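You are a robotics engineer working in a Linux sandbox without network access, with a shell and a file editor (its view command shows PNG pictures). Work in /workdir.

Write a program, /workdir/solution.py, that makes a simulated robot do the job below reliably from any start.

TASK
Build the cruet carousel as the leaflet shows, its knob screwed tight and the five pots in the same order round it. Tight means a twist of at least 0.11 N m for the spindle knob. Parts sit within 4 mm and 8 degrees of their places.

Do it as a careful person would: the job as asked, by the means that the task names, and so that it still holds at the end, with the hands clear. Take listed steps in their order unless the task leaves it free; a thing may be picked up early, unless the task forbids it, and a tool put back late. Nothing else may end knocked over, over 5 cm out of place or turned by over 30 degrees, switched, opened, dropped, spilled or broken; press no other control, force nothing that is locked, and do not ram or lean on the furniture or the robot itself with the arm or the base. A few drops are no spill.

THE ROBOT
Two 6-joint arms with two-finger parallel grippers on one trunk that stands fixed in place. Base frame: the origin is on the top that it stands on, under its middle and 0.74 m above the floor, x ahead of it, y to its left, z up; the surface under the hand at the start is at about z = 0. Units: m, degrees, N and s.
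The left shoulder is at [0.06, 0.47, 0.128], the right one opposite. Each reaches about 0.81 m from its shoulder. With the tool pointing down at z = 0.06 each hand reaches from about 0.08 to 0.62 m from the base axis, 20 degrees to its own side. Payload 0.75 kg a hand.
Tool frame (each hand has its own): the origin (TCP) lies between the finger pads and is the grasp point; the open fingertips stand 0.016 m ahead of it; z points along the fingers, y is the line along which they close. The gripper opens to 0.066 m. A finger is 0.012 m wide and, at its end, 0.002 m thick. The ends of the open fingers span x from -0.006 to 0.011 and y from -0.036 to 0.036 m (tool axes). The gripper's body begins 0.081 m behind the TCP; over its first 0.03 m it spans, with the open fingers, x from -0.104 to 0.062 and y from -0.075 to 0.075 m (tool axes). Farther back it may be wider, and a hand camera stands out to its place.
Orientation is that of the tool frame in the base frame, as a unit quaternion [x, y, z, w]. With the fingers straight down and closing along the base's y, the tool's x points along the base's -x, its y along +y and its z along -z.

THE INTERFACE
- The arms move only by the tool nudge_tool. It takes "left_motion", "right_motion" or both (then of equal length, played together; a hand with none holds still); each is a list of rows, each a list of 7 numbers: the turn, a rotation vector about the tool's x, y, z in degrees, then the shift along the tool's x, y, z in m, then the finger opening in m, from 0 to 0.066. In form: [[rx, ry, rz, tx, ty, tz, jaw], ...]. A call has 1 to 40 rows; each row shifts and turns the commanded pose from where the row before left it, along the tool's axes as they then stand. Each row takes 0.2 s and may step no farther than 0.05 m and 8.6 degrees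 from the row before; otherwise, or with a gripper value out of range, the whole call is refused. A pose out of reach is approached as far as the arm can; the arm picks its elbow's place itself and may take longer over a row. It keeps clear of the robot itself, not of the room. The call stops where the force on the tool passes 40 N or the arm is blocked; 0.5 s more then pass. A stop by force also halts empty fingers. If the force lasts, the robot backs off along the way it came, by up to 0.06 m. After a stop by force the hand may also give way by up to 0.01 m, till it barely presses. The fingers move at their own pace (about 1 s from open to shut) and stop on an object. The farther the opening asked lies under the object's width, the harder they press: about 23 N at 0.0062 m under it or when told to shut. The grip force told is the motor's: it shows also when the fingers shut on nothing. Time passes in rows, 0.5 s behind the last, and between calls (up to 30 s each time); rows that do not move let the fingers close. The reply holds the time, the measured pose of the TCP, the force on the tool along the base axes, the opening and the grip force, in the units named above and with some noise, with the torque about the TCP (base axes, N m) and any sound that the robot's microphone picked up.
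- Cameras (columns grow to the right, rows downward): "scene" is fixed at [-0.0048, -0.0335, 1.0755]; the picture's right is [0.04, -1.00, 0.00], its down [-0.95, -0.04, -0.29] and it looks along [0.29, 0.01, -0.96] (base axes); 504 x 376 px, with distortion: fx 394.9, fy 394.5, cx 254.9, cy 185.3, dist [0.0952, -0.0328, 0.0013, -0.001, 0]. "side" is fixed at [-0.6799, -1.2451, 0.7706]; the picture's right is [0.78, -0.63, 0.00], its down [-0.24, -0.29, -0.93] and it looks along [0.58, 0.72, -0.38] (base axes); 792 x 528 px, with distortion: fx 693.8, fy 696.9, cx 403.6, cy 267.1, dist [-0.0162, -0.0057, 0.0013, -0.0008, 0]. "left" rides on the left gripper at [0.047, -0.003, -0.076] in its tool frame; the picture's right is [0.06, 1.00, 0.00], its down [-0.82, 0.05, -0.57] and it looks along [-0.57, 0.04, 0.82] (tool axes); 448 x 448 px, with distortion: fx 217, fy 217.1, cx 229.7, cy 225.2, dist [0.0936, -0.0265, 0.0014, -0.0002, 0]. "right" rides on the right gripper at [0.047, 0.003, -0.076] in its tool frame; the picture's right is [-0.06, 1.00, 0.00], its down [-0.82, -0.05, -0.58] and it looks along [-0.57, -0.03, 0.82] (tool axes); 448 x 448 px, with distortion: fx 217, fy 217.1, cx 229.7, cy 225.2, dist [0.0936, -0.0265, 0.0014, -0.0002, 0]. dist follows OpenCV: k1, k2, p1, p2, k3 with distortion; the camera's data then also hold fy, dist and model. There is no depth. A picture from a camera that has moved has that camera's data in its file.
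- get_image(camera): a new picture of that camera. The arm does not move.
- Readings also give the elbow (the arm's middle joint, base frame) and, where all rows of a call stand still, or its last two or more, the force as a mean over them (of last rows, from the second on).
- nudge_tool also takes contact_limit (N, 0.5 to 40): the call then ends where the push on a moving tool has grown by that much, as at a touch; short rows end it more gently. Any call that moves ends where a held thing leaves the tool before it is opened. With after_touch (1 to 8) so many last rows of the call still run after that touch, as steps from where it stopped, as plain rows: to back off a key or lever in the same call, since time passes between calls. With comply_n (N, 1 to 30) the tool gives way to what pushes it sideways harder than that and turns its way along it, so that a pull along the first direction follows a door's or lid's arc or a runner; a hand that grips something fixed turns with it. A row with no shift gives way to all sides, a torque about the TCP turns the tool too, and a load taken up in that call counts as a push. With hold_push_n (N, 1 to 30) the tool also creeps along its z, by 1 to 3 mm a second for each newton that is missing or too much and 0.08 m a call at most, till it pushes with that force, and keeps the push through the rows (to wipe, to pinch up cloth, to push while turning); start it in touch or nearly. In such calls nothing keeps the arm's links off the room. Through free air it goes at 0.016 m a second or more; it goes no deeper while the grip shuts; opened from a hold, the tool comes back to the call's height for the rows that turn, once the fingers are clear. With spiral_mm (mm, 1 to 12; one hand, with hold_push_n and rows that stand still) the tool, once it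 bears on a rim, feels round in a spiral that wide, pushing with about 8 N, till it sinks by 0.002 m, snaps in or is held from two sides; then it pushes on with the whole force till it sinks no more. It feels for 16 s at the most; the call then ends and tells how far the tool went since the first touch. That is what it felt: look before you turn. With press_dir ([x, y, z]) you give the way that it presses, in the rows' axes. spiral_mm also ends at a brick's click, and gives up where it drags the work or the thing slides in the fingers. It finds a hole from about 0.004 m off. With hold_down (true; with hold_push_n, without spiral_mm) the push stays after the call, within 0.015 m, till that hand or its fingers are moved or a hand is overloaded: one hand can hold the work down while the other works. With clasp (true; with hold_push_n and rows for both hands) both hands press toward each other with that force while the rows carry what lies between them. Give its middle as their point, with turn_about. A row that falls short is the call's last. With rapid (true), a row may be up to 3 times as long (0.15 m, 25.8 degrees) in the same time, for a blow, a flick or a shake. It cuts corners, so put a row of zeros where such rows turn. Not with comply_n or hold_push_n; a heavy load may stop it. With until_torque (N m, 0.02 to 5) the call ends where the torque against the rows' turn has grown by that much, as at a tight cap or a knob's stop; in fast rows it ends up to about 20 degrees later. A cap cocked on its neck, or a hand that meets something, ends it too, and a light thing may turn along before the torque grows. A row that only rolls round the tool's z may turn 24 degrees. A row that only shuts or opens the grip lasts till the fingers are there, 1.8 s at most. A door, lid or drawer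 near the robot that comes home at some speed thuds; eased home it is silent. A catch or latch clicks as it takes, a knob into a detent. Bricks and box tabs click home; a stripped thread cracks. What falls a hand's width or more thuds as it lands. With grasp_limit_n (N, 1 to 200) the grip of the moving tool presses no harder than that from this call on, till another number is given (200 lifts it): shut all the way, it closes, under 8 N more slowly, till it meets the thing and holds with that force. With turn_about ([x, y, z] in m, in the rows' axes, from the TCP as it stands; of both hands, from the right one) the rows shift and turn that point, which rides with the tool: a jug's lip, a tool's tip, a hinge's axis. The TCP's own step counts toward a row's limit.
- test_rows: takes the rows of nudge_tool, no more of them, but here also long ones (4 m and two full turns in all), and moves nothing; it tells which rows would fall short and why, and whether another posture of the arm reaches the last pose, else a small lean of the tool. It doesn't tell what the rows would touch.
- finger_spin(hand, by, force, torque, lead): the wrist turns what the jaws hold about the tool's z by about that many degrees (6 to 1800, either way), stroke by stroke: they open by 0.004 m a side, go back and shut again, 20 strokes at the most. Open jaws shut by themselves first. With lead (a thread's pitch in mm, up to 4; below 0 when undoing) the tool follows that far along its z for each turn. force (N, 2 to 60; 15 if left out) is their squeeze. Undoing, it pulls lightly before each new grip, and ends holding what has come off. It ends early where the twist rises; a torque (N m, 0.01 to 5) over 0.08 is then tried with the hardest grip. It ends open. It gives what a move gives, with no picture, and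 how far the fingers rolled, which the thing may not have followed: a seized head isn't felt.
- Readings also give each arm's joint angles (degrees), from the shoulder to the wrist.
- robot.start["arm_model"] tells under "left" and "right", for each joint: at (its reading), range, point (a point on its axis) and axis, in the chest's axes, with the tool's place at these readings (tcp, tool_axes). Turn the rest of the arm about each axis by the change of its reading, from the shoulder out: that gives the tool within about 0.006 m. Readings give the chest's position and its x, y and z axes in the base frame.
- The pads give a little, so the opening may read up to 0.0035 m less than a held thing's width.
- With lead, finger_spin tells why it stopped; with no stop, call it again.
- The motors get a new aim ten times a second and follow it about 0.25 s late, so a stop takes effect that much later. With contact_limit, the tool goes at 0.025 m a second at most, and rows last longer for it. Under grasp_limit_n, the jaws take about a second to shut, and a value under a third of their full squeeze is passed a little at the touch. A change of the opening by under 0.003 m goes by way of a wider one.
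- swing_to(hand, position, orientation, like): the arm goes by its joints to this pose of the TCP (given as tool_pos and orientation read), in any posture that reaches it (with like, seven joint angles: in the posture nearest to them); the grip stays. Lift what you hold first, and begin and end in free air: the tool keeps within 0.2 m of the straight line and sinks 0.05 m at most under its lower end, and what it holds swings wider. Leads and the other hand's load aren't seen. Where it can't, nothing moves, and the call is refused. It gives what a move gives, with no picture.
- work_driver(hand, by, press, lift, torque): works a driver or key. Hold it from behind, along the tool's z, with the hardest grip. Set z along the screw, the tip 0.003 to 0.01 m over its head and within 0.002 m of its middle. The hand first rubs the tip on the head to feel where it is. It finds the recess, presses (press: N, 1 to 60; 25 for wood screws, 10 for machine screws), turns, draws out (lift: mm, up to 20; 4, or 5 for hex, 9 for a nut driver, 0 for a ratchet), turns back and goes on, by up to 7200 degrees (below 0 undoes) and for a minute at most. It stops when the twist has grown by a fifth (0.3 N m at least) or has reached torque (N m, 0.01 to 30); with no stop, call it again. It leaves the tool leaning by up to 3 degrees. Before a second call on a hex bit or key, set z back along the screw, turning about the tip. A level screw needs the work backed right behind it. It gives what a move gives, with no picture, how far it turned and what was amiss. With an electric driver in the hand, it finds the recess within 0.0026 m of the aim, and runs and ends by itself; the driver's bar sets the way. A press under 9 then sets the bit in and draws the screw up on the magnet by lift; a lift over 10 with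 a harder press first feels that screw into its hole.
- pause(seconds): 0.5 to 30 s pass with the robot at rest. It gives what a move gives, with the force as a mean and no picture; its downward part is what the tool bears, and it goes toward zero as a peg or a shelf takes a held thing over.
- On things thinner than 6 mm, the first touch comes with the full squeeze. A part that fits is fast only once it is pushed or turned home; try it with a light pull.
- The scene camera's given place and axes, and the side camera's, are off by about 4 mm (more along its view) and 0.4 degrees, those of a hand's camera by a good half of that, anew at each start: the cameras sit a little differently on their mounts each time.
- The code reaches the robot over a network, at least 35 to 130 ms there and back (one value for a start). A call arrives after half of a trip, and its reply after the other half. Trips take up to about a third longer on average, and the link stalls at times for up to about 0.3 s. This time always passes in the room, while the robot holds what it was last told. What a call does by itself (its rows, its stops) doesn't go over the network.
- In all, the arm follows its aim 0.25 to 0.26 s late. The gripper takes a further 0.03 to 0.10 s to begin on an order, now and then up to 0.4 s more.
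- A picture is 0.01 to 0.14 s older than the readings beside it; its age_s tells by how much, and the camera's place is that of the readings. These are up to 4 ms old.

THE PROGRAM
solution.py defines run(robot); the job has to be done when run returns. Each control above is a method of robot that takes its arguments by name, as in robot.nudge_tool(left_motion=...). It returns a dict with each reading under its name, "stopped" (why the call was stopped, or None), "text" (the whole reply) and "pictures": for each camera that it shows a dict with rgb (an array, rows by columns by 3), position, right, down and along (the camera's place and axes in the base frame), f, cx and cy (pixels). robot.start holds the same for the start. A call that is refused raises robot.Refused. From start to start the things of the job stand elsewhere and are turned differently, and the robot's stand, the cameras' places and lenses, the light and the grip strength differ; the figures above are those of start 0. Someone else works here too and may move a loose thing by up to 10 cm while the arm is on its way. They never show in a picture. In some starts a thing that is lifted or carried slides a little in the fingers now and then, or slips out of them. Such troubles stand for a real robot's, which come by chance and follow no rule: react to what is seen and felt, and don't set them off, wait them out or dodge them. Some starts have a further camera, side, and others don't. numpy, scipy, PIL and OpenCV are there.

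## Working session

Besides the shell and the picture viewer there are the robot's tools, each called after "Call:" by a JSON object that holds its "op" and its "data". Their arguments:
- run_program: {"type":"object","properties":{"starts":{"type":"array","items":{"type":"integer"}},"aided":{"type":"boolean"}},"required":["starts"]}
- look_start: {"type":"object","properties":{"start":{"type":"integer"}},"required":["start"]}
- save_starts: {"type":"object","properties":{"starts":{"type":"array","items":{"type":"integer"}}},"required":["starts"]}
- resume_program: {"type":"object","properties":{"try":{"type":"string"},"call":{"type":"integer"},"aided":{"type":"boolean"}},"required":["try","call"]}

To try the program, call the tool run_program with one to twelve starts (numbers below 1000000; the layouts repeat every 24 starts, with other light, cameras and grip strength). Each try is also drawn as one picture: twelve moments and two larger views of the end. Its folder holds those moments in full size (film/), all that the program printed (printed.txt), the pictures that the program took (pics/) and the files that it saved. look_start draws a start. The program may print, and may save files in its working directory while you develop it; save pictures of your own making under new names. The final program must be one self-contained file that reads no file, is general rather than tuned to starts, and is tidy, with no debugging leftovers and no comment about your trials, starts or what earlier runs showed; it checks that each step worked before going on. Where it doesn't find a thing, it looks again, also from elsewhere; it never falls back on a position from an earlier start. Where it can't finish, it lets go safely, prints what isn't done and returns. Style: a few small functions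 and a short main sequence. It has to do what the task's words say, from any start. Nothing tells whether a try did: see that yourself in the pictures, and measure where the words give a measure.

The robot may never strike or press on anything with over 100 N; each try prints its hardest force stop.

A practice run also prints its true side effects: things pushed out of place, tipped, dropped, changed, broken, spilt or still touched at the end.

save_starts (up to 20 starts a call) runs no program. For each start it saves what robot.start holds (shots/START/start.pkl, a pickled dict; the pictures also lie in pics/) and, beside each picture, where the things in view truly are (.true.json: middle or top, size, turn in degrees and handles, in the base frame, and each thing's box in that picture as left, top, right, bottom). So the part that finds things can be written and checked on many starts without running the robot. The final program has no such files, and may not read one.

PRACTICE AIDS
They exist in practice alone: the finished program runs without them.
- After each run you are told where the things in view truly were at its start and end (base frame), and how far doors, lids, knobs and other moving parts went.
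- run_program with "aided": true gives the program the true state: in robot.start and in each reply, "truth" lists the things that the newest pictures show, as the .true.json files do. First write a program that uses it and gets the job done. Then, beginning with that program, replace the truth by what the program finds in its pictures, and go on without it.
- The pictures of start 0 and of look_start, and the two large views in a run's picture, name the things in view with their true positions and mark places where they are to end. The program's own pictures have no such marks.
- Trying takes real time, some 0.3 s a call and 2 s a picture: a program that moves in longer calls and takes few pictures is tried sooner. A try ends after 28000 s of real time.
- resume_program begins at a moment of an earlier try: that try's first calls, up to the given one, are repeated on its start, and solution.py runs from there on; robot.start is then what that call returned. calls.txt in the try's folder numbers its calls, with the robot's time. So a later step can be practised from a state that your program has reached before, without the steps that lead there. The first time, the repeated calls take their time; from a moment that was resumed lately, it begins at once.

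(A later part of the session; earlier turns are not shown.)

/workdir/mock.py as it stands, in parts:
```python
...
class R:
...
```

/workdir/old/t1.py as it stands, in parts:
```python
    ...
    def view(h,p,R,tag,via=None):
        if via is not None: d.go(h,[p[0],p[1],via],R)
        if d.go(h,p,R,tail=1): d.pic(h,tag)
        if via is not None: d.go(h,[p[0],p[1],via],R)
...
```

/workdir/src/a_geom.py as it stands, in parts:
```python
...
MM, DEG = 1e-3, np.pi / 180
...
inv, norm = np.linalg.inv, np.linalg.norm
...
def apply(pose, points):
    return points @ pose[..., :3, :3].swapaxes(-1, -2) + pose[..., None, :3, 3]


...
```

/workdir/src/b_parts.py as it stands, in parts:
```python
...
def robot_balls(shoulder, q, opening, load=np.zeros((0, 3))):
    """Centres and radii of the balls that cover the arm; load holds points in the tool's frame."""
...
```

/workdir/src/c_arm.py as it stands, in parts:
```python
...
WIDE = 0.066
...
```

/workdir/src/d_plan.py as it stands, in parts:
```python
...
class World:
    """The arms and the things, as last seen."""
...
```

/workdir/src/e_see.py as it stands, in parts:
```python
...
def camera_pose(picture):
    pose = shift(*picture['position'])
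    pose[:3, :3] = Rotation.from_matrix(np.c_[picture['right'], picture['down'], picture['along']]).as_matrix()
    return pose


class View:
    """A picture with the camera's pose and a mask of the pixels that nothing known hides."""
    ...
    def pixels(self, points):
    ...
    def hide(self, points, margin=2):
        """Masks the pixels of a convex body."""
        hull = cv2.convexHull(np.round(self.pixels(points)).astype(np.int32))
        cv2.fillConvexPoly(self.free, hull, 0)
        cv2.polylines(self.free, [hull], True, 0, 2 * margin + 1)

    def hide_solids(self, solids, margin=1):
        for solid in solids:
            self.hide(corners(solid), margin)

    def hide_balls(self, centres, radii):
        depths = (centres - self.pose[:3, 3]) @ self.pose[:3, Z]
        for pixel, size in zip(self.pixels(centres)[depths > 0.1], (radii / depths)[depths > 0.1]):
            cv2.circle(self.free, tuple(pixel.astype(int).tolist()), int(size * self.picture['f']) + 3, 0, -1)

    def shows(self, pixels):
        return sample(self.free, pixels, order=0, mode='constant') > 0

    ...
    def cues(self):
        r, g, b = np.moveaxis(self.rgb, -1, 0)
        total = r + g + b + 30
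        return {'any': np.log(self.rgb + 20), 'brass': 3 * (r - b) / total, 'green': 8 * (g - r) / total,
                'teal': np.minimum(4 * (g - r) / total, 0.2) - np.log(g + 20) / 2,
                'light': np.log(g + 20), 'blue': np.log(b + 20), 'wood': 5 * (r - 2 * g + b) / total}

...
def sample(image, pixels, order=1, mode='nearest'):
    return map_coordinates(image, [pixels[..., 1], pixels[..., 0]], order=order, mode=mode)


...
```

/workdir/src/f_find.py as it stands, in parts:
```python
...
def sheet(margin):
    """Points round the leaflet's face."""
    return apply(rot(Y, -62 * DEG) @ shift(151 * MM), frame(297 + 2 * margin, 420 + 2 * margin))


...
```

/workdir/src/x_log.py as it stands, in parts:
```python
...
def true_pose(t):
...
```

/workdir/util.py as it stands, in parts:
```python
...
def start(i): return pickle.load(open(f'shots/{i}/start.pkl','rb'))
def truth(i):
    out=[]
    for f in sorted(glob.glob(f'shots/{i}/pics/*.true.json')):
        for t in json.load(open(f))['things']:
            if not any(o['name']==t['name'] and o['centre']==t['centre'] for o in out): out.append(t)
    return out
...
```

```bash
cd /workdir && cat src/h_job.py src/x_log.py ev.py dv.py util.py t25.py t29.py
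```

```text
# ---------------------------------------------------------------- handling

NEAR = 0.025
THREAD = 5 * MM         # the knob's way down the thread
STROKE = 145 * DEG      # the wrist turns so far to either side
TIGHT = 0.16            # N m; well over the 0.11 asked for, since the reading is rough


def pick(world, choice):
    arm, grip, thing = choice.arm, choice.grip, choice.thing
    arm.jaw = grip.opening
    travel(world, arm, joints_for(arm.shoulder, choice.pick @ shift(z=-BACK_OFF), stretch=True))
    confirm(world, look(arm), thing)
    picks = turned_poses(thing.kind, thing.pose) @ grip.pose
    changes = difference(picks, choice.pick)
    best = np.argmin(norm(changes[:, :3], axis=1))
    note('pick change', changes[best])
    if norm(changes[best, :3]) > 15 * DEG or norm(changes[best, 3:]) > 0.009:
        raise Failed(f'the {thing.kind} has been moved')
    near = tool_at(arm.shoulder, joints_for(arm.shoulder, picks[best] @ shift(z=-NEAR), stretch=True))
    arm.follow(arm.line(near))
    arm.trim(near, 2.5 * MM)
    arm.follow(arm.line(picks[best]), touching=bool(grip.drop))
    note('pick error', difference(arm.tool, picks[best]))
    arm.set_jaw(0)
    note('width', arm.width)
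    if not -4 * MM < arm.width - grip.width < 2.5 * MM:
        let_go(arm, grip.opening)
        thing.sightings = 0
        raise Failed(f'the grip on the {thing.kind} did not take')
    in_hand = inv(arm.tool) @ picks[best] @ inv(grip.pose)
    arm.carry(thing, shift(y=-in_hand[Y, 3]) @ in_hand)


def let_go(arm, opening):
    """Opens the fingers and draws the hand back along them."""
    if arm.held:
        arm.held.pose = arm.tool @ arm.in_hand
    arm.set_jaw(opening)
    arm.carry(None)
    arm.follow(arm.line(arm.tool @ shift(z=-BACK_OFF), 0.02))


def lookout(world, arm, goal):
    """A posture above the goal; if there is room, to one side, so that the held part does not hide its seat."""
    aside = np.array([0] if arm.held.kind == 'platter' else [0.035, 0.018, 0])
    poses = shift(*-np.outer(goal[:2, X], aside), hover_height(arm.held.kind) + 0.016) @ goal
    q = joints_for(arm.shoulder, poses, stretch=True)
    room = world.gaps(arm, q, arm.width, arm.load) - norm(tool_at(arm.shoulder, q) - poses, axis=(1, 2))
    return q[np.argmax(np.minimum(room, 0.008) + aside / 100)]


def bring_over(world, arm, seats, drop=0.0):
    """Lifts the held part, brings it over one of the seats and looks at both. Gives the tool's pose for the seat."""
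    thing, goal = arm.held, None
    lift = arm.line(shift(z=0.03) @ arm.tool)
    for _ in range(4):
        planned = goal
        cost, seat, goal = best_put(world, arm, thing, Grip(inv(arm.in_hand), arm.width + 2 * MM, WIDE, 0, drop), seats, planned)
        if not np.isfinite(cost):
            raise Failed(f'the {thing.kind} does not go to its place as it is held')
        if planned is not None and np.all(np.abs(difference(goal, planned)) < [0.2] * 3 + [0.012] * 3):
            hover = shift(z=hover_height(thing.kind)) @ goal
            arm.follow(arm.line(hover, 0.008))
            note('before trim', difference(arm.tool, hover))
            arm.trim(goal, 1 * MM)
            note('hover error', difference(arm.tool, hover))
            return goal
        travel(world, arm, lookout(world, arm, goal), lift)
        lift, seats = lift[:0], [seat]
        check_hold(world, arm, seat.holder)
    raise Failed(f'the {thing.kind} or its place keeps moving')


def set_down(world, arm, goal):
    arm.follow(arm.line(shift(z=-1 * MM) @ goal, 0.008), touching=True)
    note('put error', difference(arm.tool, goal))


def slide_on(world, arm, goal):
    """Lowers the platter down the spindle; where it hangs, it feels for the bore."""
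    arm.follow(arm.line(shift(z=0.044) @ goal, 0.005), touching=True)
    note('touch', difference(arm.tool, goal))
    arm.press(5, spiral_mm=3)
    note('end', difference(arm.tool, goal))
    if (arm.tool - goal)[Z, 3] > 0.012:
        raise Lost(world.one('base'))


def twist_tight(arm, idle):
    """Turns on slowly while the knob resists; True once the twist is high enough."""
    torques = []
    while arm.q[5] < STROKE + 15 * DEG:
        torques.append(arm.roll(2.5 * DEG, 3 * DEG)[arm.side + '_torque'][Z] - idle)
        if len(torques) > 4 and not 0.03 < np.mean(torques[-4:]) < TIGHT:
            break
    note('twist', idle, np.array(torques))
    return len(torques) > 4 and np.mean(torques[-4:]) >= TIGHT


def screw_on(world, arm, goal):
    """Sets the knob on the stud and turns it, stroke by stroke, till it is tight."""
    axis, idle = (goal @ arm.in_hand @ grips_of('knob')[0].pose)[:3, 3], [0.04]
    arm.follow(arm.line(shift(z=THREAD - 3 * MM) @ goal, 0.005), touching=True)
    note('touch', difference(arm.tool, goal))
    if (arm.tool - goal)[Z, 3] > THREAD + 1.5 * MM:
        arm.press(5, spiral_mm=3)
        note('spiral', difference(arm.tool, goal))
    for _ in range(12):
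        arm.set_jaw(0.046)
        if not arm.aim_known:
            arm.restore_aim()
            for height in (12 * MM, 2 * MM):
                arm.follow(arm.line(shift(*axis + height * UP) @ rot(Z, heading(arm.tool) + np.pi) @ DOWN), touching=True)
        arm.roll(-STROKE - arm.q[5], 23 * DEG)
        arm.set_jaw(0)
        if arm.width < 0.023:
            raise Failed('the knob is not on its stud')
        reply = arm.roll(STROKE - arm.q[5], 10 * DEG, until_torque=0.05)
        note('stroke', arm.q[5] / DEG, reply[arm.side + '_torque'][Z], arm.width, (arm.tool[:3, 3] - axis) / MM)
        if not reply['stopped']:
            idle.append(reply[arm.side + '_torque'][Z])
        elif twist_tight(arm, np.median(idle)):
            return
    raise Failed('the knob does not get tight')


def release(arm):
    let_go(arm, min(arm.width + 0.013, WIDE))


def free_hand(world, arm):
    """After trouble: sets aside what the hand still holds, or notes that it has fallen."""
    thing = arm.held
    if thing:
        arm.set_jaw(0)
    if thing and arm.width < 5 * MM:
        place = (arm.tool @ arm.in_hand)[:3, 3] * (1, 1, 0)
        arm.carry(None)
        thing.pose = shift(*place + floor_at(world, place) * UP) @ resting_poses(thing.kind)[0][0]
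    elif thing:
        seats = [Seat(None, thing.pose)] if thing.kind == 'platter' else free_spots(world, thing)
        set_down(world, arm, bring_over(world, arm, seats, 2 * MM))
        release(arm)


# ---------------------------------------------------------------- the job

LOWER = {'platter': slide_on, 'knob': screw_on}
SETBACKS = 20           # so much trouble in all ends the work


def seats_for(world, kind):
    """The free seats for a part; the farther from the arm that brings the rollers, the sooner a fork is taken."""
    base, platter, shoulder = world.one('base'), world.one('platter'), shift(*SHOULDER['left'])
    if kind == 'roller':
        seats = [seat for seat in fork_seats(base)
                 if not any(other.fitted and apart(other.pose, seat.pose) < 0.02 for other in world.all('roller'))]
        farthest = max(apart(seat.pose, shoulder) for seat in seats)
        return [replace(seat, cost=40 * (farthest - apart(seat.pose, shoulder))) for seat in seats]
    if kind in POTS:
        return [Seat(platter, rot(Z, -around(5)[POTS.index(kind)]) @ first_ring(world).local)]
    holder, height = {'platter': (base, PLATTER_HEIGHT), 'knob': (platter, SHOULDER_HEIGHT - PLATTER_HEIGHT),
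                      'lid': (world.fitted('chilli'), LID_HEIGHT)}[kind]
    return [Seat(holder, shift(z=height * MM))]


def first_ring(world):
    """The vinegar's ring. The cruets come first, so they get the rings farthest from the arm that brings the pots."""
    rings = ring_seats(world.one('platter'))
    for k, kind in enumerate(POTS):
        if world.fitted(kind):
            return Seat(None, rot(Z, around(5)[k]) @ world.fitted(kind).seat.local)
    reach = np.array([apart(ring.pose, shift(*SHOULDER['left'])) for ring in rings])
    return rings[np.argmax(reach + np.roll(reach, -1))]


def advance(world, kind):
    """Makes one move toward fitting a part of that kind: to its seat, to a better place, or of what is in its way."""
    if not world.loose(kind):
        search_for(world, kind)
    thing = min(world.loose(kind), key=lambda thing: (-min(thing.sightings, 2), thing.pose[Y, 3]))
    rough = next_move(world, thing, seats_for(world, kind))
    if kind == 'platter':
        check_seats(world, rough.arm, [roller for roller in world.all('roller') if roller.fitted], 5 * MM)
    near = joints_for(rough.arm.shoulder, rough.pick)
    confirm(world, look_at(world, rough.arm, rough.thing.middle, 0.26 if kind == 'platter' else 0.19, near), rough.thing)
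    seats = seats_for(world, kind)
    choice = next_move(world, thing, seats)
    note('choice', choice.thing.kind, choice.arm.side, choice.cost, choice.grip.drop, np.arccos(-choice.pick[Z, Z]) / DEG, choice.seat in seats)
    if (choice.arm, choice.thing) == (rough.arm, rough.thing):
        pick(world, choice)
        lower = LOWER.get(kind, set_down) if choice.seat in seats else set_down
        lower(world, choice.arm, bring_over(world, choice.arm, [choice.seat], choice.grip.drop))
        release(choice.arm)
        if choice.seat in seats:
            thing.seat, thing.pose = choice.seat, choice.seat.pose
            check_seats(world, choice.arm, [thing], 3.5 * MM)
            if not world.wanted(kind):
                world.things = [other for other in world.things if other not in world.loose(kind)]


STEPS = 'roller', 'platter', 'knob', 'vinegar', 'soy', 'pepper', 'salt', 'chilli', 'lid'


def assemble(world):
    """Works on the first step that is not done, till a last look shows that all are."""
    setbacks, lost = 0, None
    for _ in range(80):
        to_do = [kind for kind in STEPS if world.wanted(kind)]
        checkpoint(world, '%d_%s' % (Spy.calls, (to_do + ['end'])[0]))
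        try:
            if lost:
                holder, lost = lost, None
                refind(world, holder)
            if not to_do:
                return check_seats(world, world.arms[0], [world.fitted(kind) for kind in STEPS[2:] if kind != 'chilli'], 5 * MM)
            advance(world, to_do[0])
        except Failed as trouble:
            note('TROUBLE', trouble)
            setbacks, lost = setbacks + 1, getattr(trouble, 'thing', None)
            if setbacks > SETBACKS:
                raise
            for arm in world.arms:
                free_hand(world, arm)
    raise Failed('the work does not get on')


def stand_clear(world):
    """Lowers and lets go what is still held, and parks the hands."""
    for arm in world.arms:
        if arm.held:
            arm.press(3)
            release(arm)
        park(world, arm)


# ---- development only
import pickle, time, traceback
np.set_printoptions(precision=2, suppress=True, linewidth=200)
LOG = []
def note(*a):
    def f(x):
        if isinstance(x, np.ndarray) and x.shape == (6,): return str(x[:3] / DEG) + str(x[3:] / MM)
        return '%.4g' % x if isinstance(x, float) else str(x)
    print('#%d' % Spy.calls, *map(f, a), file=open('notes.txt', 'a'), flush=True)
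class Spy:
    calls = 0
    def __init__(s, robot): s.robot, s.start, s.Refused, s.truth, s.world = robot, robot.start, robot.Refused, robot.start.get('truth'), None
    def __getattr__(s, name):
        def call(**kw):
            r = getattr(s.robot, name)(**kw); Spy.calls += 1
            if 'truth' in r: s.truth = r['truth']
            e = dict(n=Spy.calls, name=name, kw=kw, r=r)
            if s.world:
                e['arms'] = {a.side: dict(read=a.read, aim=a.aim, way=a.way, known=a.aim_known, errors=a.errors.copy(), width=a.width, held=a.held and a.held.kind, in_hand=a.in_hand) for a in s.world.arms}
                e['things'] = [(t.kind, t.pose.copy(), t.fitted) for t in s.world.things]
            LOG.append(e)
            if r.get('stopped'): note('STOPPED', name, r['stopped'])
            return r
        return call
def save_log(): pickle.dump(LOG, open('log.pkl', 'wb'))
NAMES={'cruet stand base':'base','roller':'roller','cruet platter':'platter','soy cruet':'soy','vinegar cruet':'vinegar','salt shaker':'salt','pepper shaker':'pepper','chilli pot':'chilli','chilli pot lid':'lid','spindle knob':'knob','cruet carousel leaflet':'leaflet','roller tray':'roller tray','platter tray':'platter tray'}
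def true_pose(t):
    k=NAMES[t['name']]; c=t['centre']; yaw=np.radians(t['yaw']); h=t['size'][2]
    if k=='roller': return shift(*c)@rot(2,yaw)@rot(1,np.pi/2)
    if k=='leaflet': return shift(c[0],c[1],0)@rot(2,yaw+np.pi/2)@shift(-0.0965,0,0)
    if 'tray' in k or k=='platter': yaw+=np.pi/2
    if t['tilt']>60: return shift(*c)@rot(2,yaw)@rot(0,np.pi/2)@shift(z=-h/2)
    T=shift(*c)@rot(2,yaw)@shift(z=-h/2)
    if k in('soy','vinegar'): T=T@shift(x=-0.001)
    return T
ARM_STATE = ('errors', 'sightings', 'lag', 'lag_doubt', 'way', 'jaw', 'in_hand', 'read', 'width', 'aim', 'aim_known', 'turned_at', 'mount')
def checkpoint(world, name):
    note('checkpoint', name, 'cpu %.0f' % time.process_time())
    index = lambda t: None if t is None else world.things.index(t)
    pickle.dump(dict(n=Spy.calls, arms=[{k: getattr(a, k) for k in ARM_STATE} for a in world.arms], held=[index(a.held) for a in world.arms],
                     things=[(t.kind, t.pose, t.sightings, t.seat and (index(t.seat.holder), t.seat.local)) for t in world.things], chance=world.chance), open('ckpt_%s.pkl' % name, 'wb'))
    if Spy.calls - Spy.saved > 150: save_log(); Spy.saved = Spy.calls
Spy.saved = 0
def restored(robot, path):
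    c = pickle.load(open(path, 'rb')); robot = robot and Spy(robot); Spy.calls = c['n']
    world = World.__new__(World); world.robot = robot; world.chance = c['chance']; world.arms = []
    if robot: robot.world = world
    world.things = [Thing(k, p, None, n) for k, p, n, _ in c['things']]
    for t, (_, _, _, s) in zip(world.things, c['things']): t.seat = s and Seat(world.things[s[0]], s[1])
    for side, state, held in zip(SHOULDER, c['arms'], c['held']):
        a = Arm.__new__(Arm); a.robot, a.side = robot, side; vars(a).update(state); a.held = None if held is None else world.things[held]; world.arms.append(a)
    return world
"""usage: ev.py run start n1,n2,...  : pictures with what the world believed afterwards"""
from dv import *
L=log(int(sys.argv[1]),sys.argv[2]); ns=list(map(int,sys.argv[3].split(','))); ims=[]; size=int(sys.argv[4]) if len(sys.argv)>4 else 400
for i,e in enumerate(L):
    if e['n'] in ns and e['name']=='get_image':
        if e['kw']['camera']=='scene': pic=e['r']['pictures']['scene']; v=View(pic,camera_pose(pic))
        else: v,a=view_of(e)
        def items(es,col): return [([SHAPES[k]] if k in SHAPES else {'base':[DISC,FORKS],'platter':PLATTER,'roller tray':[TRAY_RIM,CRADLE_POSTS]}[k],p,col) for k,p,f in es if (k in SHAPES or k in('base','platter','roller tray')) and (p[:3,3]-v.pose[:3,3])@v.pose[:3,Z]>0.03]
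        nxt=L[min(i+1,len(L)-1)]
        im=draw(v,items(e['things'],(255,255,0))+items(nxt['things'],(255,0,255)),(224,170),170 if len(sys.argv)>5 else 224,size,False); cv2.putText(im,str(e['n']),(2,14),0,0.5,(0,255,255)); ims.append(im)
        print(e['n'],'believed',[(k,(p[:3,3]/MM).round().tolist()) for k,p,f in nxt['things'] if k=='roller' and not f],'true',[(p[:3,3]/MM).round().tolist() for k,p in tr(e,'roller') if abs(p[2,3]-0.032)>0.002])
cv2.imwrite('v/c.png',grid(ims,min(len(ims),1600//size)))
import mock,pickle,numpy as np,cv2,glob,sys,time
from zoom import zoom,grid
S=mock.load(); globals().update(S)
np.set_printoptions(precision=2,suppress=True,linewidth=220)
def log(run,start='*'): return pickle.load(open(glob.glob('runs/%03d_start%s/log.pkl'%(run,start))[0],'rb'))
class FakeArm:
    def __init__(s,e,errors=None):
        s.side=e['kw']['camera']; a=e['arms'][s.side]; s.read=a['read']; s.errors=a['errors'] if errors is None else errors; s.width=a['width']; s.in_hand=a['in_hand']; s.kind=s.held=a['held']
        s.errors=np.r_[s.errors,0,0,0][:17]; s.shoulder=SHOULDER[s.side]+s.errors[14:]
        s.robot=s; s.e=e; s.q=true_joints(s.read,s.errors); s.tool=tool_at(s.shoulder,s.q)
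    def get_image(s,camera): return s.e['r']
def view_of(e,errors=None): a=FakeArm(e,errors); return look(a),a
def tr(e,kind=None):
    t=e['r'].get('truth') or []; t=t['things'] if isinstance(t,dict) else t
    return [(mock.NAMES[x['name']],mock.true_pose(S,x)) for x in t if x['name'] in mock.NAMES and kind in (None,mock.NAMES[x['name']])]
def draw(view,items,c=(224,150),half=224,size=500,mask=True):
    rgb=view.picture['rgb'].copy()
    im,M=zoom(rgb,c[0],c[1],half,size)
    if mask:
        for k in cv2.findContours(1-view.free,cv2.RETR_LIST,cv2.CHAIN_APPROX_NONE)[0]: cv2.polylines(im,[np.round(k[:,0]@M[:,:2].T+M[:,2]).astype(np.int32)],True,(120,120,0),1)
    for layers,pose,col in items:
        for l in layers:
            for u in outline(view,l,pose)[1]@M[:,:2].T+M[:,2]:
                if 0<=u[0]<size-1 and 0<=u[1]<size-1: im[int(u[1]+.5),int(u[0]+.5)]=col
    return im
import pickle,json,glob,numpy as np,cv2
def start(i): return pickle.load(open(f'shots/{i}/start.pkl','rb'))
def truth(i):
    out=[]
    for f in sorted(glob.glob(f'shots/{i}/pics/*.true.json')):
        for t in json.load(open(f))['things']:
            if not any(o['name']==t['name'] and o['centre']==t['centre'] for o in out): out.append(t)
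    return out
def project(p,P):
    P=np.asarray(P,float); d=P-np.asarray(p['position'])
    z=d@np.asarray(p['along']); x=d@np.asarray(p['right'])/z; y=d@np.asarray(p['down'])/z
    k1,k2,p1,p2,k3=p['dist']; r2=x*x+y*y; s=1+r2*(k1+r2*(k2+r2*k3))
    xd=x*s+2*p1*x*y+p2*(r2+2*x*x); yd=y*s+p1*(r2+2*y*y)+2*p2*x*y
    return np.stack([p['f']*xd+p['cx'],p['fy']*yd+p['cy']],-1)
def top(p,z=0.0,x0=-0.1,x1=0.75,y0=-0.6,y1=0.65,res=0.001):
    X,Y=np.meshgrid(np.arange(x1,x0,-res),np.arange(y1,y0,-res),indexing='ij')
    uv=project(p,np.stack([X,Y,np.full_like(X,z)],-1)).astype(np.float32)
    return cv2.remap(p['rgb'],uv[...,0],uv[...,1],cv2.INTER_CUBIC)
from t9 import *
from types import SimpleNamespace as NS
def fresh(L):
    w=World.__new__(World); w.things=[]; w.arms=[NS(held=None,errors=np.zeros(17))]*2; w.chance=np.random.default_rng(0)
    e=[e for e in L if e['name']=='get_image' and e['kw']['camera']=='scene'][2]
    pic=e['r']['pictures']['scene']; v=View(pic,camera_pose(pic))
    v.hide_solids(list(POLE)+MOUNTS)
    l=find_leaflet(v); v.hide(apply(l,sheet(3))); p=find_disc(v,'platter',5*MM); b=find_disc(v,'base',0)
    v.hide_solids(Thing('platter',p).solids); r,t=find_trays(v)
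    d=shift(*(tr(e,'base')[0][1]-b)[:2,3])
    w.things=[Thing(k,d@x) for k,x in (('leaflet',l),('platter',p),('base',b),('roller tray',r),('platter tray',t))]
    return w
ims=[]
for st in map(int,sys.argv[1].split(',')):
    L=log(17,st); w=fresh(L); truthall=[]; phase='sweep'
    for e in L:
        if e['name']!='get_image' or 'tag' not in e: continue
        for k,p in tr(e):
            if k in PAINTS:
                truthall=[x for x in truthall if not (x.kind==k and (k!='roller' or apart(x.pose,p)<0.02))]+[Thing(k,p)]
        v,a=view_of(e,FULL[(st,e['kw']['camera'])]); t=time.time(); n0=set(map(id,w.things)); old=list(w.things)
        seen=scan(w,v); dt=time.time()-t
        def err(x):
            c=[norm(x.middle-y.middle) for y in truthall if y.kind==x.kind]
            return '%s%s:%.0f'%('+' if id(x) not in n0 else '',x.kind[:3],min(c)/MM if c else -1)
        if len(sys.argv)>2 or any(int(err(x).split(':')[1])>12 for x in seen) or any(x.kind=='knob' for x in seen): print(st,e['n'],a.side[0],e['tag'][:5],'%.1fs'%dt,' '.join(map(err,seen)),' '.join('-'+err(x) for x in old if x not in w.things))
        for x in seen:
            if int(err(x).split(':')[1])>12:
                ims.append(draw(v,[([SHAPES[x.kind]],x.pose,(255,0,255))],v.pixels(x.middle),40,240,False)); cv2.putText(ims[-1],'%d %d %s %.2f'%(st,e['n'],x.kind,agreement(View(v.picture,v.pose),SHAPES[x.kind],x.pose)),(2,14),0,0.5,(0,255,255))
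        if 0:
            ims.append(draw(v,[([SHAPES[x.kind]],x.pose,(255,0,255)) for x in seen],(224,224),224,400)); cv2.putText(ims[-1],str(e['n']),(2,14),0,0.5,(0,255,255))
    print('END',' '.join(err(x) for x in w.loose(*PAINTS)),len(w.loose(*PAINTS)))
cv2.imwrite('v/c.png',grid(ims[:24],6))
from dv import *
from util import start,truth,top
ims=[]
for i in list(range(12))+[14,15,22,23,100,119,118,117]:
    s=start(i); pic=s['pictures']['scene']
    im=np.ascontiguousarray(top(pic,0,-0.2,0.95,-0.85,0.85,0.0043)[...,::-1])
    for x in (0.7,0.8,-0.1): cv2.line(im,(0,int((0.95-x)/0.0043)),(im.shape[1],int((0.95-x)/0.0043)),(0,255,255),1)
    for y in (0.6,0.7,-0.6): cv2.line(im,(int((0.85-y)/0.0043),0),(int((0.85-y)/0.0043),im.shape[0]),(0,255,255),1)
    cv2.putText(im,str(i),(2,14),0,0.5,(0,255,255)); ims.append(im)
cv2.imwrite('v/c.png',grid(ims,4))
```

View /workdir/start0/pics/000_side.png

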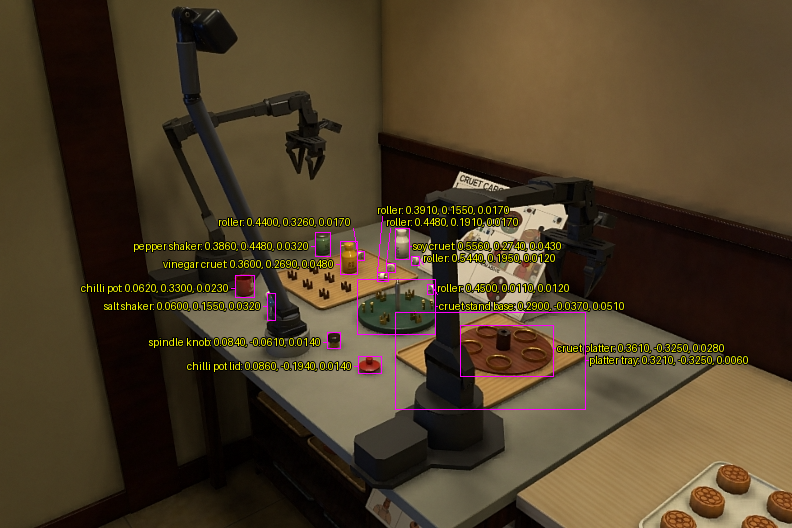

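```bash
cd /workdir && cat mock.py t9.py zoom.py; ls runs; cat runs/019_start25/notes.txt | cut -c1-220 | head -150
```

```text
"""offline helpers: a World from the saved truth"""
import numpy as np, pickle, glob, json
from util import start, truth, top
NAMES={'cruet stand base':'base','roller':'roller','cruet platter':'platter','soy cruet':'soy','vinegar cruet':'vinegar','salt shaker':'salt','pepper shaker':'pepper','chilli pot':'chilli','chilli pot lid':'lid','spindle knob':'knob','cruet carousel leaflet':'leaflet','roller tray':'roller tray','platter tray':'platter tray'}
def load(*files):
    g={}; exec(compile(''.join(open(f).read() for f in (files or sorted(glob.glob('src/[a-w]_*.py')))),'src','exec'),g); return g
def true_pose(S,t):
    shift,rot=S['shift'],S['rot']; k=NAMES[t['name']]; c=t['centre']; yaw=np.radians(t['yaw']); h=t['size'][2]
    if k=='roller': return shift(*c)@rot(2,yaw)@rot(1,np.pi/2)
    if k=='leaflet': return shift(c[0],c[1],0)@rot(2,yaw+np.pi/2)@shift(-0.0965,0,0)
    if 'tray' in k or k=='platter': yaw+=np.pi/2
    if t['tilt']>60: return shift(*c)@rot(2,yaw)@rot(0,np.pi/2)@shift(z=-h/2)
    T=shift(*c)@rot(2,yaw)@shift(z=-h/2)
    if k in('soy','vinegar'): T=T@shift(x=-0.001)
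    return T
class R:
    def __init__(s,i): s.start=start(i)
TRAYS={0:(0.321,0.245,0),3:(0.371,0.345,0),4:(0.321,0.345,0),9:(0.321,0.295,0),11:(0.321,0.295,0),13:(0.321,0.295,0),14:(0.335,0.285,-9),15:(0.321,0.295,0),16:(0.321,0.295,0),18:(0.321,0.295,0),20:(0.321,0.295,0),21:(0.371,0.345,0),22:(0.321,0.245,0)}
def world(S,i):
    w=S['World'](R(i))
    for t in truth(i): w.things.append(S['Thing'](NAMES[t['name']],true_pose(S,t)))
    if not w.all('roller tray'):
        x,y,a=TRAYS[i]; w.things.append(S['Thing']('roller tray',S['shift'](x,y)@S['rot'](2,np.radians(a))))
    return w
from dv import *
FULL=pickle.load(open('full.pkl','rb'))
def samples(kinds,runs=((17,22),(17,15),(17,38),(17,27),(12,0),(16,0),(10,0))):
    for run,st in runs:
        for e in log(run,st):
            if e['name']!='get_image' or e['kw']['camera']=='scene' or 'arms' not in e: continue
            v,a=view_of(e,FULL.get((st,e['kw']['camera'])) if run==17 else None)
            if not a.errors.any(): continue
            for k,p in tr(e):
                if k in kinds:
                    mid=placed(p,SOLIDS[k])[0][0][:3,3]
                    yield run,st,e,v,a,k,p,norm(mid-v.pose[:3,3]),mid
if __name__=='__main__':
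  ims=[]
  for run,st,e,v,a,k,p,r,mid in samples(sys.argv[1].split(','),((17,22),(17,15),(17,38),(17,27))):
    if e.get('tag')!=k or r>0.23 or norm(v.pixels(mid)-(229,130))>40: continue
    t=time.time()
    poses=shift(*p[:3,3])@rot(Z,around(36)/2*1)@rot(Y,np.pi/2) if k=='roller' else p[None]
    sc,q=search(v,SHAPES[k],poses[::2] if k=='roller' else poses,0.015)
    t1=time.time()
    f=fit(v,[SHAPES[k]],q,[1*DEG,1*DEG,1,0.02,0.02,0.5*MM],(3,2,1.5))
    sc2,_=search(v,SHAPES[k],f.pose[None],0)
    print(st,k,'%.2f %.2f %.2f'%(sc,sc2,f.support),f.count,(f.pose-p)[:3,3]/MM,round((heading(f.pose,Z)-heading(p,Z)+np.pi/2)%np.pi/DEG-90,1) if k=='roller' else '','%.3f %.3f'%(t1-t,time.time()-t1))
    u=v.pixels(mid)
    ims.append(draw(v,[([SHAPES[k]],f.pose,(255,0,255))],u,30 if k=='roller' else 55,240))
  cv2.imwrite('v/c.png',grid(ims,8 if len(ims)>16 else 4))
import cv2,numpy as np
def zoom(rgb,cx,cy,half,size=500,gamma=0.8):
    s=size/(2*half)
    M=np.array([[s,0,size/2-s*cx],[0,s,size/2-s*cy]])
    im=cv2.warpAffine(rgb,M,(size,size),flags=cv2.INTER_CUBIC)
    im=(255*(im/255.)**gamma).astype(np.uint8)
    return np.ascontiguousarray(im[:,:,::-1]),M
def grid(ims,n):
    ims=list(ims)
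    while len(ims)%n: ims.append(ims[0]*0)
    return np.vstack([np.hstack(ims[i:i+n]) for i in range(0,len(ims),n)])
003_start7
004_start0
005_start0
006_start0
007_start0
008_start0
009_start0
010_start0
011_start0
012_start0
013_start0
014_start0
015_start0
016_start0
017_start15
017_start22
017_start27
017_start38
019_start24
019_start25
#9 survey [('leaflet', array([534.12, -48.49]), 0), ('base', array([301.93, -47.27]), 26), ('platter', array([ 350.72, -361.69]), 2), ('roller tray', array([319.73, 243.22]), 0), ('platter tray', array([ 311.02, -361.81]
#11 sight right 0.7417 515 [-0.91 -2.22  1.32][ 14.26   2.15 -10.44]
#11 cal 0.1349 [-0.76 -1.15 -0.01  2.36  1.48  0.82 -0.07 -0.   -0.03  0.03  0.01] [  1.26   0.15 -10.84][-377.45 -366.68  106.48]
#13 sight right 0.8336 565 [ 0.07 -0.25  0.12][-0.97  4.65  0.04]
#13 cal 0.4732 [-0.94 -1.51  0.67  2.38  1.25  0.68 -0.09  0.03 -0.14 -0.06 -0.03] [ 36.53 119.3  -17.05][1290.43  -81.34  200.21]
#15 sight right 0.8735 577 [ 0.12 -0.08  0.15][0.95 0.38 0.16]
#15 cal 0.8753 [-0.75 -1.6   0.99  2.37  0.99  1.11  0.03  0.09 -0.13 -0.06 -0.02] [ 54.21 117.61 -69.57][2529.76 -441.98  582.73]
#17 sight right 0.8486 568 [-0.15  0.1  -0.19][-0.47 -0.67 -0.06]
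#17 cal 0.757 [-0.71 -1.28  0.43  2.34  1.16  1.25  0.06  0.06 -0.18 -0.04 -0.02] [ 55.61 118.62 -70.6 ][ 2059.05 -1881.55   541.89]
#21 sight left 0.8654 557 [ 0.7  -2.17  1.12][11.36  5.16 -1.21]
#21 cal 0.1376 [-0.   -0.09 -0.2  -2.35  0.56  0.47 -0.   -0.01  0.04  0.01  0.  ] [-4.79  6.23 -3.81][4538.47 -103.17   48.15]
#23 sight left 0.821 581 [ 0.11 -0.64  0.84][ 2.99 -1.45  0.48]
#23 cal 0.2428 [ 0.33 -0.18  0.06 -2.78  0.68  1.15 -0.12  0.   -0.11 -0.22  0.03] [-73.01 -22.01   0.37][3896.09 -276.4    72.8 ]
#25 sight left 0.8602 665 [ 0.03 -0.09  0.36][-0.22  0.54 -0.04]
#25 cal 0.3834 [ 0.26 -0.12 -0.17 -2.77  0.89  0.92 -0.16  0.   -0.12 -0.21  0.02] [-77.64 -21.99  31.26][4439.92   59.16 -183.88]
#27 sight left 0.8519 567 [ 0.29 -0.32  0.63][ 0.01  0.18 -0.06]
#27 cal 0.6947 [ 0.38 -0.18 -0.07 -2.94  0.77  1.16 -0.13 -0.01 -0.14 -0.08  0.03] [-106.49  -32.21   26.53][4186.7   148.38 -200.78]
#31 sweep right [ 0.15 -0.21  0.  ] 329 [] missing ['vinegar', 'soy', 'salt', 'pepper', 'chilli', 'lid', 'knob', 'roller']
#33 sweep right [ 0.35 -0.05  0.02] 307 ['roller', 'roller'] missing ['vinegar', 'soy', 'salt', 'pepper', 'chilli', 'lid', 'knob', 'roller']
#35 sweep right [ 0.27 -0.01  0.02] 300 ['soy', 'roller', 'roller', 'roller'] missing ['vinegar', 'salt', 'pepper', 'chilli', 'lid', 'knob', 'roller']
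#37 sweep right [ 0.15 -0.01  0.  ] 292 ['soy', 'roller', 'knob', 'roller'] missing ['vinegar', 'salt', 'pepper', 'chilli', 'lid', 'roller']
#39 sweep right [ 0.59 -0.37  0.  ] 269 [] missing ['vinegar', 'salt', 'pepper', 'chilli', 'lid', 'roller']
#41 sweep right [ 0.51 -0.25  0.  ] 256 [] missing ['vinegar', 'salt', 'pepper', 'chilli', 'lid', 'roller']
#43 sweep right [ 0.39 -0.01  0.02] 252 ['roller', 'roller'] missing ['vinegar', 'salt', 'pepper', 'chilli', 'lid', 'roller']
#45 sweep right [ 0.31 -0.09  0.02] 247 ['roller', 'roller'] missing ['vinegar', 'salt', 'pepper', 'chilli', 'lid', 'roller']
#47 sweep right [ 0.11 -0.29  0.  ] 236 ['lid'] missing ['vinegar', 'salt', 'pepper', 'chilli', 'roller']
#49 sweep right [ 0.23 -0.29  0.  ] 231 ['lid'] missing ['vinegar', 'salt', 'pepper', 'chilli', 'roller']
#51 sweep right [ 0.19 -0.33  0.  ] 226 ['lid'] missing ['vinegar', 'salt', 'pepper', 'chilli', 'roller']
#53 sweep right [ 0.11 -0.09  0.  ] 221 ['roller', 'knob'] missing ['vinegar', 'salt', 'pepper', 'chilli', 'roller']
#56 sweep left [0.15 0.23 0.  ] 203 ['chilli', 'roller', 'roller', 'roller', 'roller'] missing ['vinegar', 'salt', 'pepper', 'roller']
#58 sweep left [0.31 0.31 0.  ] 182 ['chilli', 'soy', 'vinegar', 'salt', 'roller', 'roller', 'roller'] missing ['pepper']
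#60 sweep left [0.59 0.39 0.  ] 151 [] missing ['pepper']
#62 sweep left [0.43 0.27 0.  ] 139 ['vinegar', 'chilli', 'soy', 'salt', 'roller'] missing ['pepper']
#64 sweep left [0.27 0.35 0.  ] 126 ['chilli', 'vinegar', 'soy', 'salt', 'roller', 'roller'] missing ['pepper']
#66 sweep left [0.35 0.23 0.  ] 120 ['chilli', 'soy', 'salt', 'roller', 'roller', 'roller', 'roller'] missing ['pepper']
#68 sweep left [0.23 0.15 0.  ] 113 ['soy', 'chilli', 'roller', 'roller', 'roller', 'knob', 'roller'] missing ['pepper']
#70 sweep left [0.15 0.31 0.  ] 102 ['roller', 'roller', 'roller'] missing ['pepper']
#72 sweep left [0.27 0.51 0.  ] 92 ['chilli', 'pepper', 'roller', 'roller'] missing []
#72 checkpoint 72_roller cpu 66
#74 choice roller left 8.408 0 10.05 True
#76 pick change [0.03 0.08 3.26][-0.14  0.38  0.03]
#78 pick error [0.07 0.02 0.2 ][ 0.38  0.6  -1.53]
#79 width 0.0224
#81 held roller 0.4397 [ 0.03  0.53 -0.16][ 1.4  -0.06  0.64]
#81 refit base 0.8834 386 [-0.06  0.11  0.46][0.75 0.63 0.13]
#82 before trim [0.08 0.09 0.1 ][-1.11  0.56 -1.4 ]
#84 hover error [-0.22  0.01  0.07][ 0.2  -0.06 -0.7 ]
#85 put error [-0.07 -0.3  -0.35][0.5  0.37 0.39]
#89 refit base 0.7863 365 [-0.35  0.08 -0.01][-0.91  0.   -0.16]
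#89 seated roller 0.5427 [-1.91  3.9  -0.4 ][ 0.38 -0.12 -0.24] 4.36
#89 checkpoint 89_roller cpu 81
#92 choice roller right 3.601 0 0.007465 True
#94 pick change [-0.02 -0.    1.99][0.15 0.02 0.4 ]
#96 pick error [0.23 0.11 0.03][0.38 1.57 2.62]
#97 width 0.0218
#99 held roller 0.5263 [0.   1.12 0.16][-0.02  0.03  1.06]
#99 refit base 0.75 284 [ 1.48 -1.12 -0.84][0.87 0.79 1.58]
#100 before trim [0.14 0.39 0.06][ 0.55 -0.05 -0.15]
#100 hover error [0.14 0.39 0.06][ 0.55 -0.05 -0.15]
#101 put error [-0.16 -0.1  -0.12][ 0.57 -0.15 -0.08]
#105 refit base 0.7527 364 [-0.42 -0.06  0.33][-0.29 -0.07  0.46]
#105 seated roller 0.4254 [-1.37 -1.98 -0.4 ][-0.37  0.47 -0.12] 2.446
#105 checkpoint 105_roller cpu 99
#108 choice roller left 7.722 0 0.07007 True
#110 TROUBLE the roller is not where it was
#110 checkpoint 110_roller cpu 108
#112 choice roller left 8.537 0.006 7.499 False
#114 pick change [ 0.07 -0.05  0.  ][-0.07  0.1   0.42]
#116 pick error [-0.29 -0.21  0.27][0.97 0.29 0.52]
#117 width 0.0108
#118 STOPPED nudge_tool stopped in row 31 (left hand): the held thing left the tool; the commanded pose is now the measured one
#118 TROUBLE the left arm was stopped: stopped in row 31 (left hand): the held thing left the tool; the commanded pose is now the measured one
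#119 checkpoint 119_roller cpu 198
#123 TROUBLE the roller is not where it was
#123 checkpoint 123_roller cpu 202
#126 choice roller left 7.571 0 0.02806 True
#128 pick change [ 0.08 -0.02 -3.6 ][ 0.56 -0.3  -0.68]
#130 pick error [-0.12 -0.03 -0.32][-1.07 -1.39  0.  ]
#131 width 0.0222
#133 held roller 0.6177 [0.01 1.18 0.49][-0.9  -0.05 -0.28]
#133 refit base 0.748 250 [-1.13 -0.62  0.81][-0.49 -2.09  1.6 ]
#134 before trim [ 0.24  0.43 -0.39][-0.32 -0.02 -2.25]
#134 hover error [ 0.24  0.43 -0.39][-0.32 -0.02 -2.25]
#135 put error [-0.29 -0.24 -0.1 ][ 0.08 -0.83  4.56]
#139 refit base 0.7215 316 [ 0.21  0.17 -0.17][-0.6   0.16  1.63]
#139 seated roller 0.5175 [ 1.33 -2.64  0.86][ 0.24 -1.06  0.01] 3.076
#139 checkpoint 139_roller cpu 213
#141 choice roller left 9.579 0 0.08872 True
#143 pick change [ 0.07  0.02 -8.45][-0.05  0.05  0.29]
#145 pick error [-0.11  0.21 -0.08][-0.29  0.02  0.17]
#146 width 0.0228
#148 held roller 0.4316 [ 0.14 -5.9  -2.99][-0.34 -0.51 -0.46]
#148 refit base 0.7313 294 [-0.64  0.36 -0.29][1.63 1.96 0.41]
#149 before trim [-0.3  -0.19 -0.05][-0.33 -2.47  1.63]
#151 hover error [ 0.47  0.11 -0.12][-0.03 -0.01  1.37]
#152 put error [-0.09  0.01  0.45][-0.14 -0.88 -0.64]
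#156 refit base 0.752 371 [ 0.07 -0.27  0.25][-0.33 -0.62  0.27]
#156 seated roller 0.5551 [ 0.73  1.07 -0.1 ][ 0.09 -0.86 -0.06] 1.294
#156 checkpoint 156_roller cpu 226
#159 choice roller right 6.774 0 44.52 True
#161 pick change [-35.72 -80.57  -8.75][-9.27  6.45  4.7 ]
#161 TROUBLE the roller has been moved
#161 checkpoint 161_roller cpu 237
#163 TROUBLE the roller is not where it was
#163 checkpoint 163_roller cpu 240
#165 TROUBLE the roller is not where it was
#165 checkpoint 165_roller cpu 245
#168 TROUBLE the roller is not where it was
#168 checkpoint 168_roller cpu 249
#170 choice roller left 9.287 0 0.06406 True
#172 TROUBLE the roller is not where it was
#172 checkpoint 172_roller cpu 256
#174 sweep left [0.13 0.2  0.  ] 321 ['roller'] missing ['roller']
#176 sweep left [0.29 0.32 0.  ] 305 ['chilli', 'soy'] missing ['roller']
#178 sweep left [0.49 0.44 0.  ] 268 ['vinegar'] missing ['roller']
#180 sweep left [0.37 0.16 0.  ] 250 [] missing ['roller']
#182 sweep left [0.37 0.   0.02] 236 [] missing ['roller']
#184 sweep left [0.21 0.   0.  ] 219 ['knob'] missing ['roller']
#186 sweep left [0.29 0.   0.02] 216 [] missing ['roller']
#188 sweep left [0.61 0.28 0.  ] 204 ['vinegar', 'salt'] missing ['roller']
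#190 sweep left [0.53 0.24 0.  ] 195 ['vinegar', 'salt'] missing ['roller']
#192 sweep left [0.33 0.52 0.  ] 181 ['chilli', 'pepper', 'roller'] missing []
#194 choice roller left 9.464 0 0.06078 True
#196 pick change [ 0.1  -0.09 -0.64][0.67 0.7  0.89]
#198 pick error [-0.04  0.01 -0.21][ 0.83 -0.1  -0.33]
#199 width 0.0225
#202 held roller 0.6722 [-0.    1.22 -0.08][-1.84 -0.34  1.46]
#202 refit base 0.9077 271 [ 0.23 -0.16 -0.15][-0.1  -0.77  0.48]
#203 before trim [-0.33 -0.1   0.1 ][-0.09 -1.48  2.14]
#204 hover error [0.23 0.2  0.03][ 0.44 -0.07  2.28]
#205 put error [-0.1  -0.09  0.07][-0.   -0.08  0.44]
#209 refit base 0.6381 362 [ 0.13 -0.41  0.04][-0.62 -0.04  0.31]
#209 seated roller 0.5365 [ 3.22 -0.25 -0.49][ 0.59 -0.66 -0.07] 3.268
#209 checkpoint 209_roller cpu 284
#210 STOPPED nudge_tool stopped in row 18 (left hand): the force on the tool passed its limit at 40 N (the readings are from after the stop); the commanded pose is now the measured one
#210 TROUBLE the left arm was stopped: stopped in row 18 (left hand): the force on the tool passed its limit at 40 N (the readings are from after the stop); the commanded pose is now the measured one
#210 checkpoint 210_roller cpu 307
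#212 STOPPED nudge_tool stopped in row 3 (left hand): the force on the tool passed its limit at 40 N (the readings are from after the stop); the commanded pose is now the measured one
#212 TROUBLE the left arm was stopped: stopped in row 3 (left hand): the force on the tool passed its limit at 40 N (the readings are from after the stop); the commanded pose is now the measured one
#212 checkpoint 212_roller cpu 331
#215 TROUBLE the roller is not where it was
#215 checkpoint 215_roller cpu 349
#217 sweep left [0.57 0.46 0.  ] 328 [] missing ['roller']
#219 sweep left [0.33 0.46 0.  ] 299 ['vinegar'] missing ['roller']
#221 sweep left [0.25 0.22 0.  ] 273 ['chilli', 'soy'] missing ['roller']
#223 sweep left [0.21 0.02 0.  ] 256 ['knob'] missing ['roller']
#225 sweep left [0.37 0.02 0.02] 247 [] missing ['roller']
#227 sweep left [0.45 0.22 0.  ] 239 ['soy', 'salt'] missing ['roller']
#229 sweep left [0.29 0.3  0.  ] 233 ['chilli', 'soy'] missing ['roller']
#231 sweep left [0.09 0.3  0.  ] 210 ['knob'] missing ['roller']
```

```bash
cd /workdir && mkdir -p old/src_2005 && cp src/*.py old/src_2005/ && cat > t30.py <<'E'
from dv import *
from util import start,truth,top
def edge_profile(view,axis,lo,hi):
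    at=np.arange(lo,hi,0.002)
    along=np.linspace(-0.45,0.5,60) if axis==X else np.linspace(0.2,0.68,60)
    pts=np.zeros((len(at),60,3)); pts[...,axis]=at[:,None]; pts[...,1-axis]=along
    a,b=(view.pixels(pts+s*0.004*np.eye(3)[axis]) for s in(-1,1))
    shown=view.shows(a)&view.shows(b)
    d=np.stack([sample(p,a)-sample(p,b) for p in np.moveaxis(view.cues['any'],-1,0)],-1)
    d=np.where(shown[...,None],d,np.nan)
    return at,np.nan_to_num(np.nanmedian(d,1))*(shown.sum(1)>8)[:,None]
ims=[]
import warnings; warnings.simplefilter('ignore')
for i in list(range(24))+list(range(100,120)):
    s=start(i); pic=s['pictures']['scene']; v=View(pic,camera_pose(pic))
    w=World(mock.R(i)); v.hide_solids(w.stand)
    for arm in w.arms:
        c,r=robot_balls(arm.shoulder,arm.q,WIDE); v.hide_balls(c,r+0.012)
    l=[mock.true_pose(S,t) for t in truth(i) if 'leaflet' in t['name']]
    if l: v.hide(apply(l[0],sheet(10)))
    out=[]
    for axis,lo,hi in((X,0.62,0.9),(Y,0.5,0.8)):
        at,d=edge_profile(v,axis,lo,hi); m=d.mean(1); n=norm(d,axis=1)
        pk=[k for k in range(1,len(at)-1) if n[k]==n[max(0,k-4):k+5].max() and n[k]>0.08]
        out.append(' '.join('%d:%.2f'%(at[k]/MM,m[k]) for k in pk))
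    T=truth(i); mx=max(t['centre'][0] for t in T if 'leaflet' not in t['name']); my=max(t['centre'][1] for t in T)
    print(i,np.round(pic['position'],2),'|',out[0],'|',out[1],'| %.2f %.2f'%(mx,my))
E
python t30.py
```

```text
0 [-0.   -0.03  1.08] | 698:0.05 730:0.60 | 572:0.38 586:-0.09 | 0.56 0.45
1 [-0.14  0.11  1.48] | 714:0.06 732:0.48 852:1.41 | 574:0.67 598:-0.15 | 0.60 0.47
2 [-0.06  0.12  1.09] | 716:0.05 730:0.24 740:0.17 | 568:0.52 592:-0.13 | 0.62 0.43
3 [ 0.08 -0.23  1.12] | 784:0.36 894:0.54 | 680:0.25 | 0.57 0.54
4 [0.02 0.26 1.13] | 722:0.05 740:0.24 866:0.20 | 700:-0.06 | 0.58 0.53
5 [0.4  0.01 1.15] | 710:0.05 738:1.70 854:0.27 876:-0.78 | 622:0.49 642:-0.11 666:-0.05 | 0.60 0.51
6 [-0.08  0.11  1.11] | 724:0.07 738:0.08 748:0.06 892:0.41 |  | 0.66 0.46
7 [-0.16  0.06  1.16] | 758:0.06 780:0.35 |  | 0.56 0.56
8 [0.5  0.1  1.47] | 692:0.25 732:0.52 780:0.35 810:-0.88 | 612:0.64 636:-0.15 658:-0.05 | 0.54 0.48
9 [-0.05 -0.02  1.11] | 722:0.06 744:0.39 888:0.07 | 628:0.43 644:-0.12 | 0.58 0.49
10 [0.45 0.13 1.13] | 698:0.06 726:0.75 826:0.25 848:-0.82 | 624:0.52 640:-0.08 670:-0.05 | 0.64 0.48
11 [-0.01 -0.04  1.15] | 728:0.05 746:0.36 | 624:0.43 640:-0.09 | 0.54 0.46
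12 [0.26 0.01 1.14] | 782:0.09 848:0.99 | 674:0.37 690:-0.08 | 0.64 0.52
13 [-0.02 -0.2   1.12] | 728:0.05 746:0.41 | 620:0.28 | 0.56 0.51
14 [-0.26 -0.09  1.46] | 750:0.49 | 610:0.41 | 0.56 0.47
15 [-0.11 -0.11  1.09] | 716:0.05 736:0.51 750:-0.08 | 614:0.36 | 0.40 0.51
16 [-0.   -0.25  1.12] | 720:0.05 736:0.17 856:1.36 | 630:0.34 | 0.55 0.49
17 [-0.22  0.21  1.41] | 780:0.05 800:0.73 | 626:0.54 646:-0.14 | 0.64 0.48
18 [ 0.38 -0.1   1.15] | 730:0.71 824:-0.05 852:0.23 874:-0.73 | 628:0.35 644:-0.07 | 0.61 0.49
19 [-0.08 -0.05  1.12] | 742:0.40 | 502:-0.04 | 0.55 0.55
20 [-0.14  0.13  1.43] | 714:0.06 734:0.42 748:-0.09 856:0.91 |  | 0.61 0.50
21 [0.32 0.17 1.17] | 756:0.05 780:0.43 810:0.90 | 664:0.48 678:-0.07 708:-0.05 | 0.52 0.55
22 [-0.07 -0.12  1.14] | 716:0.05 744:0.57 | 574:0.36 | 0.56 0.47
23 [-0.04  0.35  1.38] | 784:0.35 798:-0.06 | 606:0.90 620:-0.19 636:-0.25 | 0.69 0.49
100 [0.02 0.22 1.14] | 706:0.05 728:0.30 852:0.25 |  | 0.58 0.53
101 [0.14 0.18 1.15] | 702:0.05 732:0.86 892:-0.17 | 620:0.55 642:-0.10 | 0.60 0.51
102 [-0.11  0.06  1.47] | 748:-0.11 820:0.50 | 590:-0.13 | 0.66 0.46
103 [-0.06 -0.23  1.52] | 768:0.05 784:0.40 882:1.15 |  | 0.56 0.56
104 [ 0.02 -0.12  1.1 ] | 730:0.06 748:1.14 | 640:-0.09 | 0.54 0.48
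105 [ 0.06 -0.18  1.08] | 712:0.05 734:0.13 750:-0.08 | 620:0.26 | 0.58 0.49
106 [ 0.03 -0.27  1.07] | 740:0.53 | 620:0.32 | 0.64 0.48
107 [ 0.04 -0.18  1.13] | 698:0.05 726:0.21 738:-0.11 | 618:0.27 | 0.54 0.46
108 [-0.05 -0.04  1.11] | 754:0.05 784:0.46 |  | 0.64 0.52
109 [ 0.23 -0.05  1.18] | 724:0.23 856:-0.05 880:-0.22 890:0.22 | 610:0.34 626:-0.07 | 0.56 0.51
110 [-0.12  0.2   1.13] | 742:0.55 |  | 0.56 0.47
111 [ 0.07 -0.27  1.1 ] | 696:0.05 716:0.33 824:0.95 | 622:0.26 | 0.40 0.51
112 [-0.06 -0.25  1.11] | 704:0.05 730:0.22 746:-0.06 868:1.20 | 628:0.28 | 0.55 0.49
113 [ 0.07 -0.21  1.14] | 758:0.05 768:0.05 786:0.35 | 614:0.35 | 0.64 0.48
114 [ 0.44 -0.12  1.14] | 736:0.65 826:0.12 840:0.21 862:-0.76 | 616:0.38 634:-0.17 | 0.61 0.49
115 [-0.03 -0.27  1.15] | 732:0.49 746:-0.07 868:0.11 | 654:0.26 | 0.55 0.55
116 [-0.02 -0.16  1.09] | 754:0.39 | 616:0.33 | 0.61 0.50
117 [ 0.04 -0.14  1.1 ] | 752:0.05 776:0.39 |  | 0.52 0.55
118 [-0.12 -0.11  1.49] | 698:0.05 720:0.27 736:-0.11 890:-0.14 | 564:0.40 | 0.56 0.47
119 [0.59 0.17 1.09] | 758:0.06 786:0.54 842:0.19 854:0.21 878:-0.88 | 620:0.58 644:-0.11 668:-0.05 | 0.69 0.49
```

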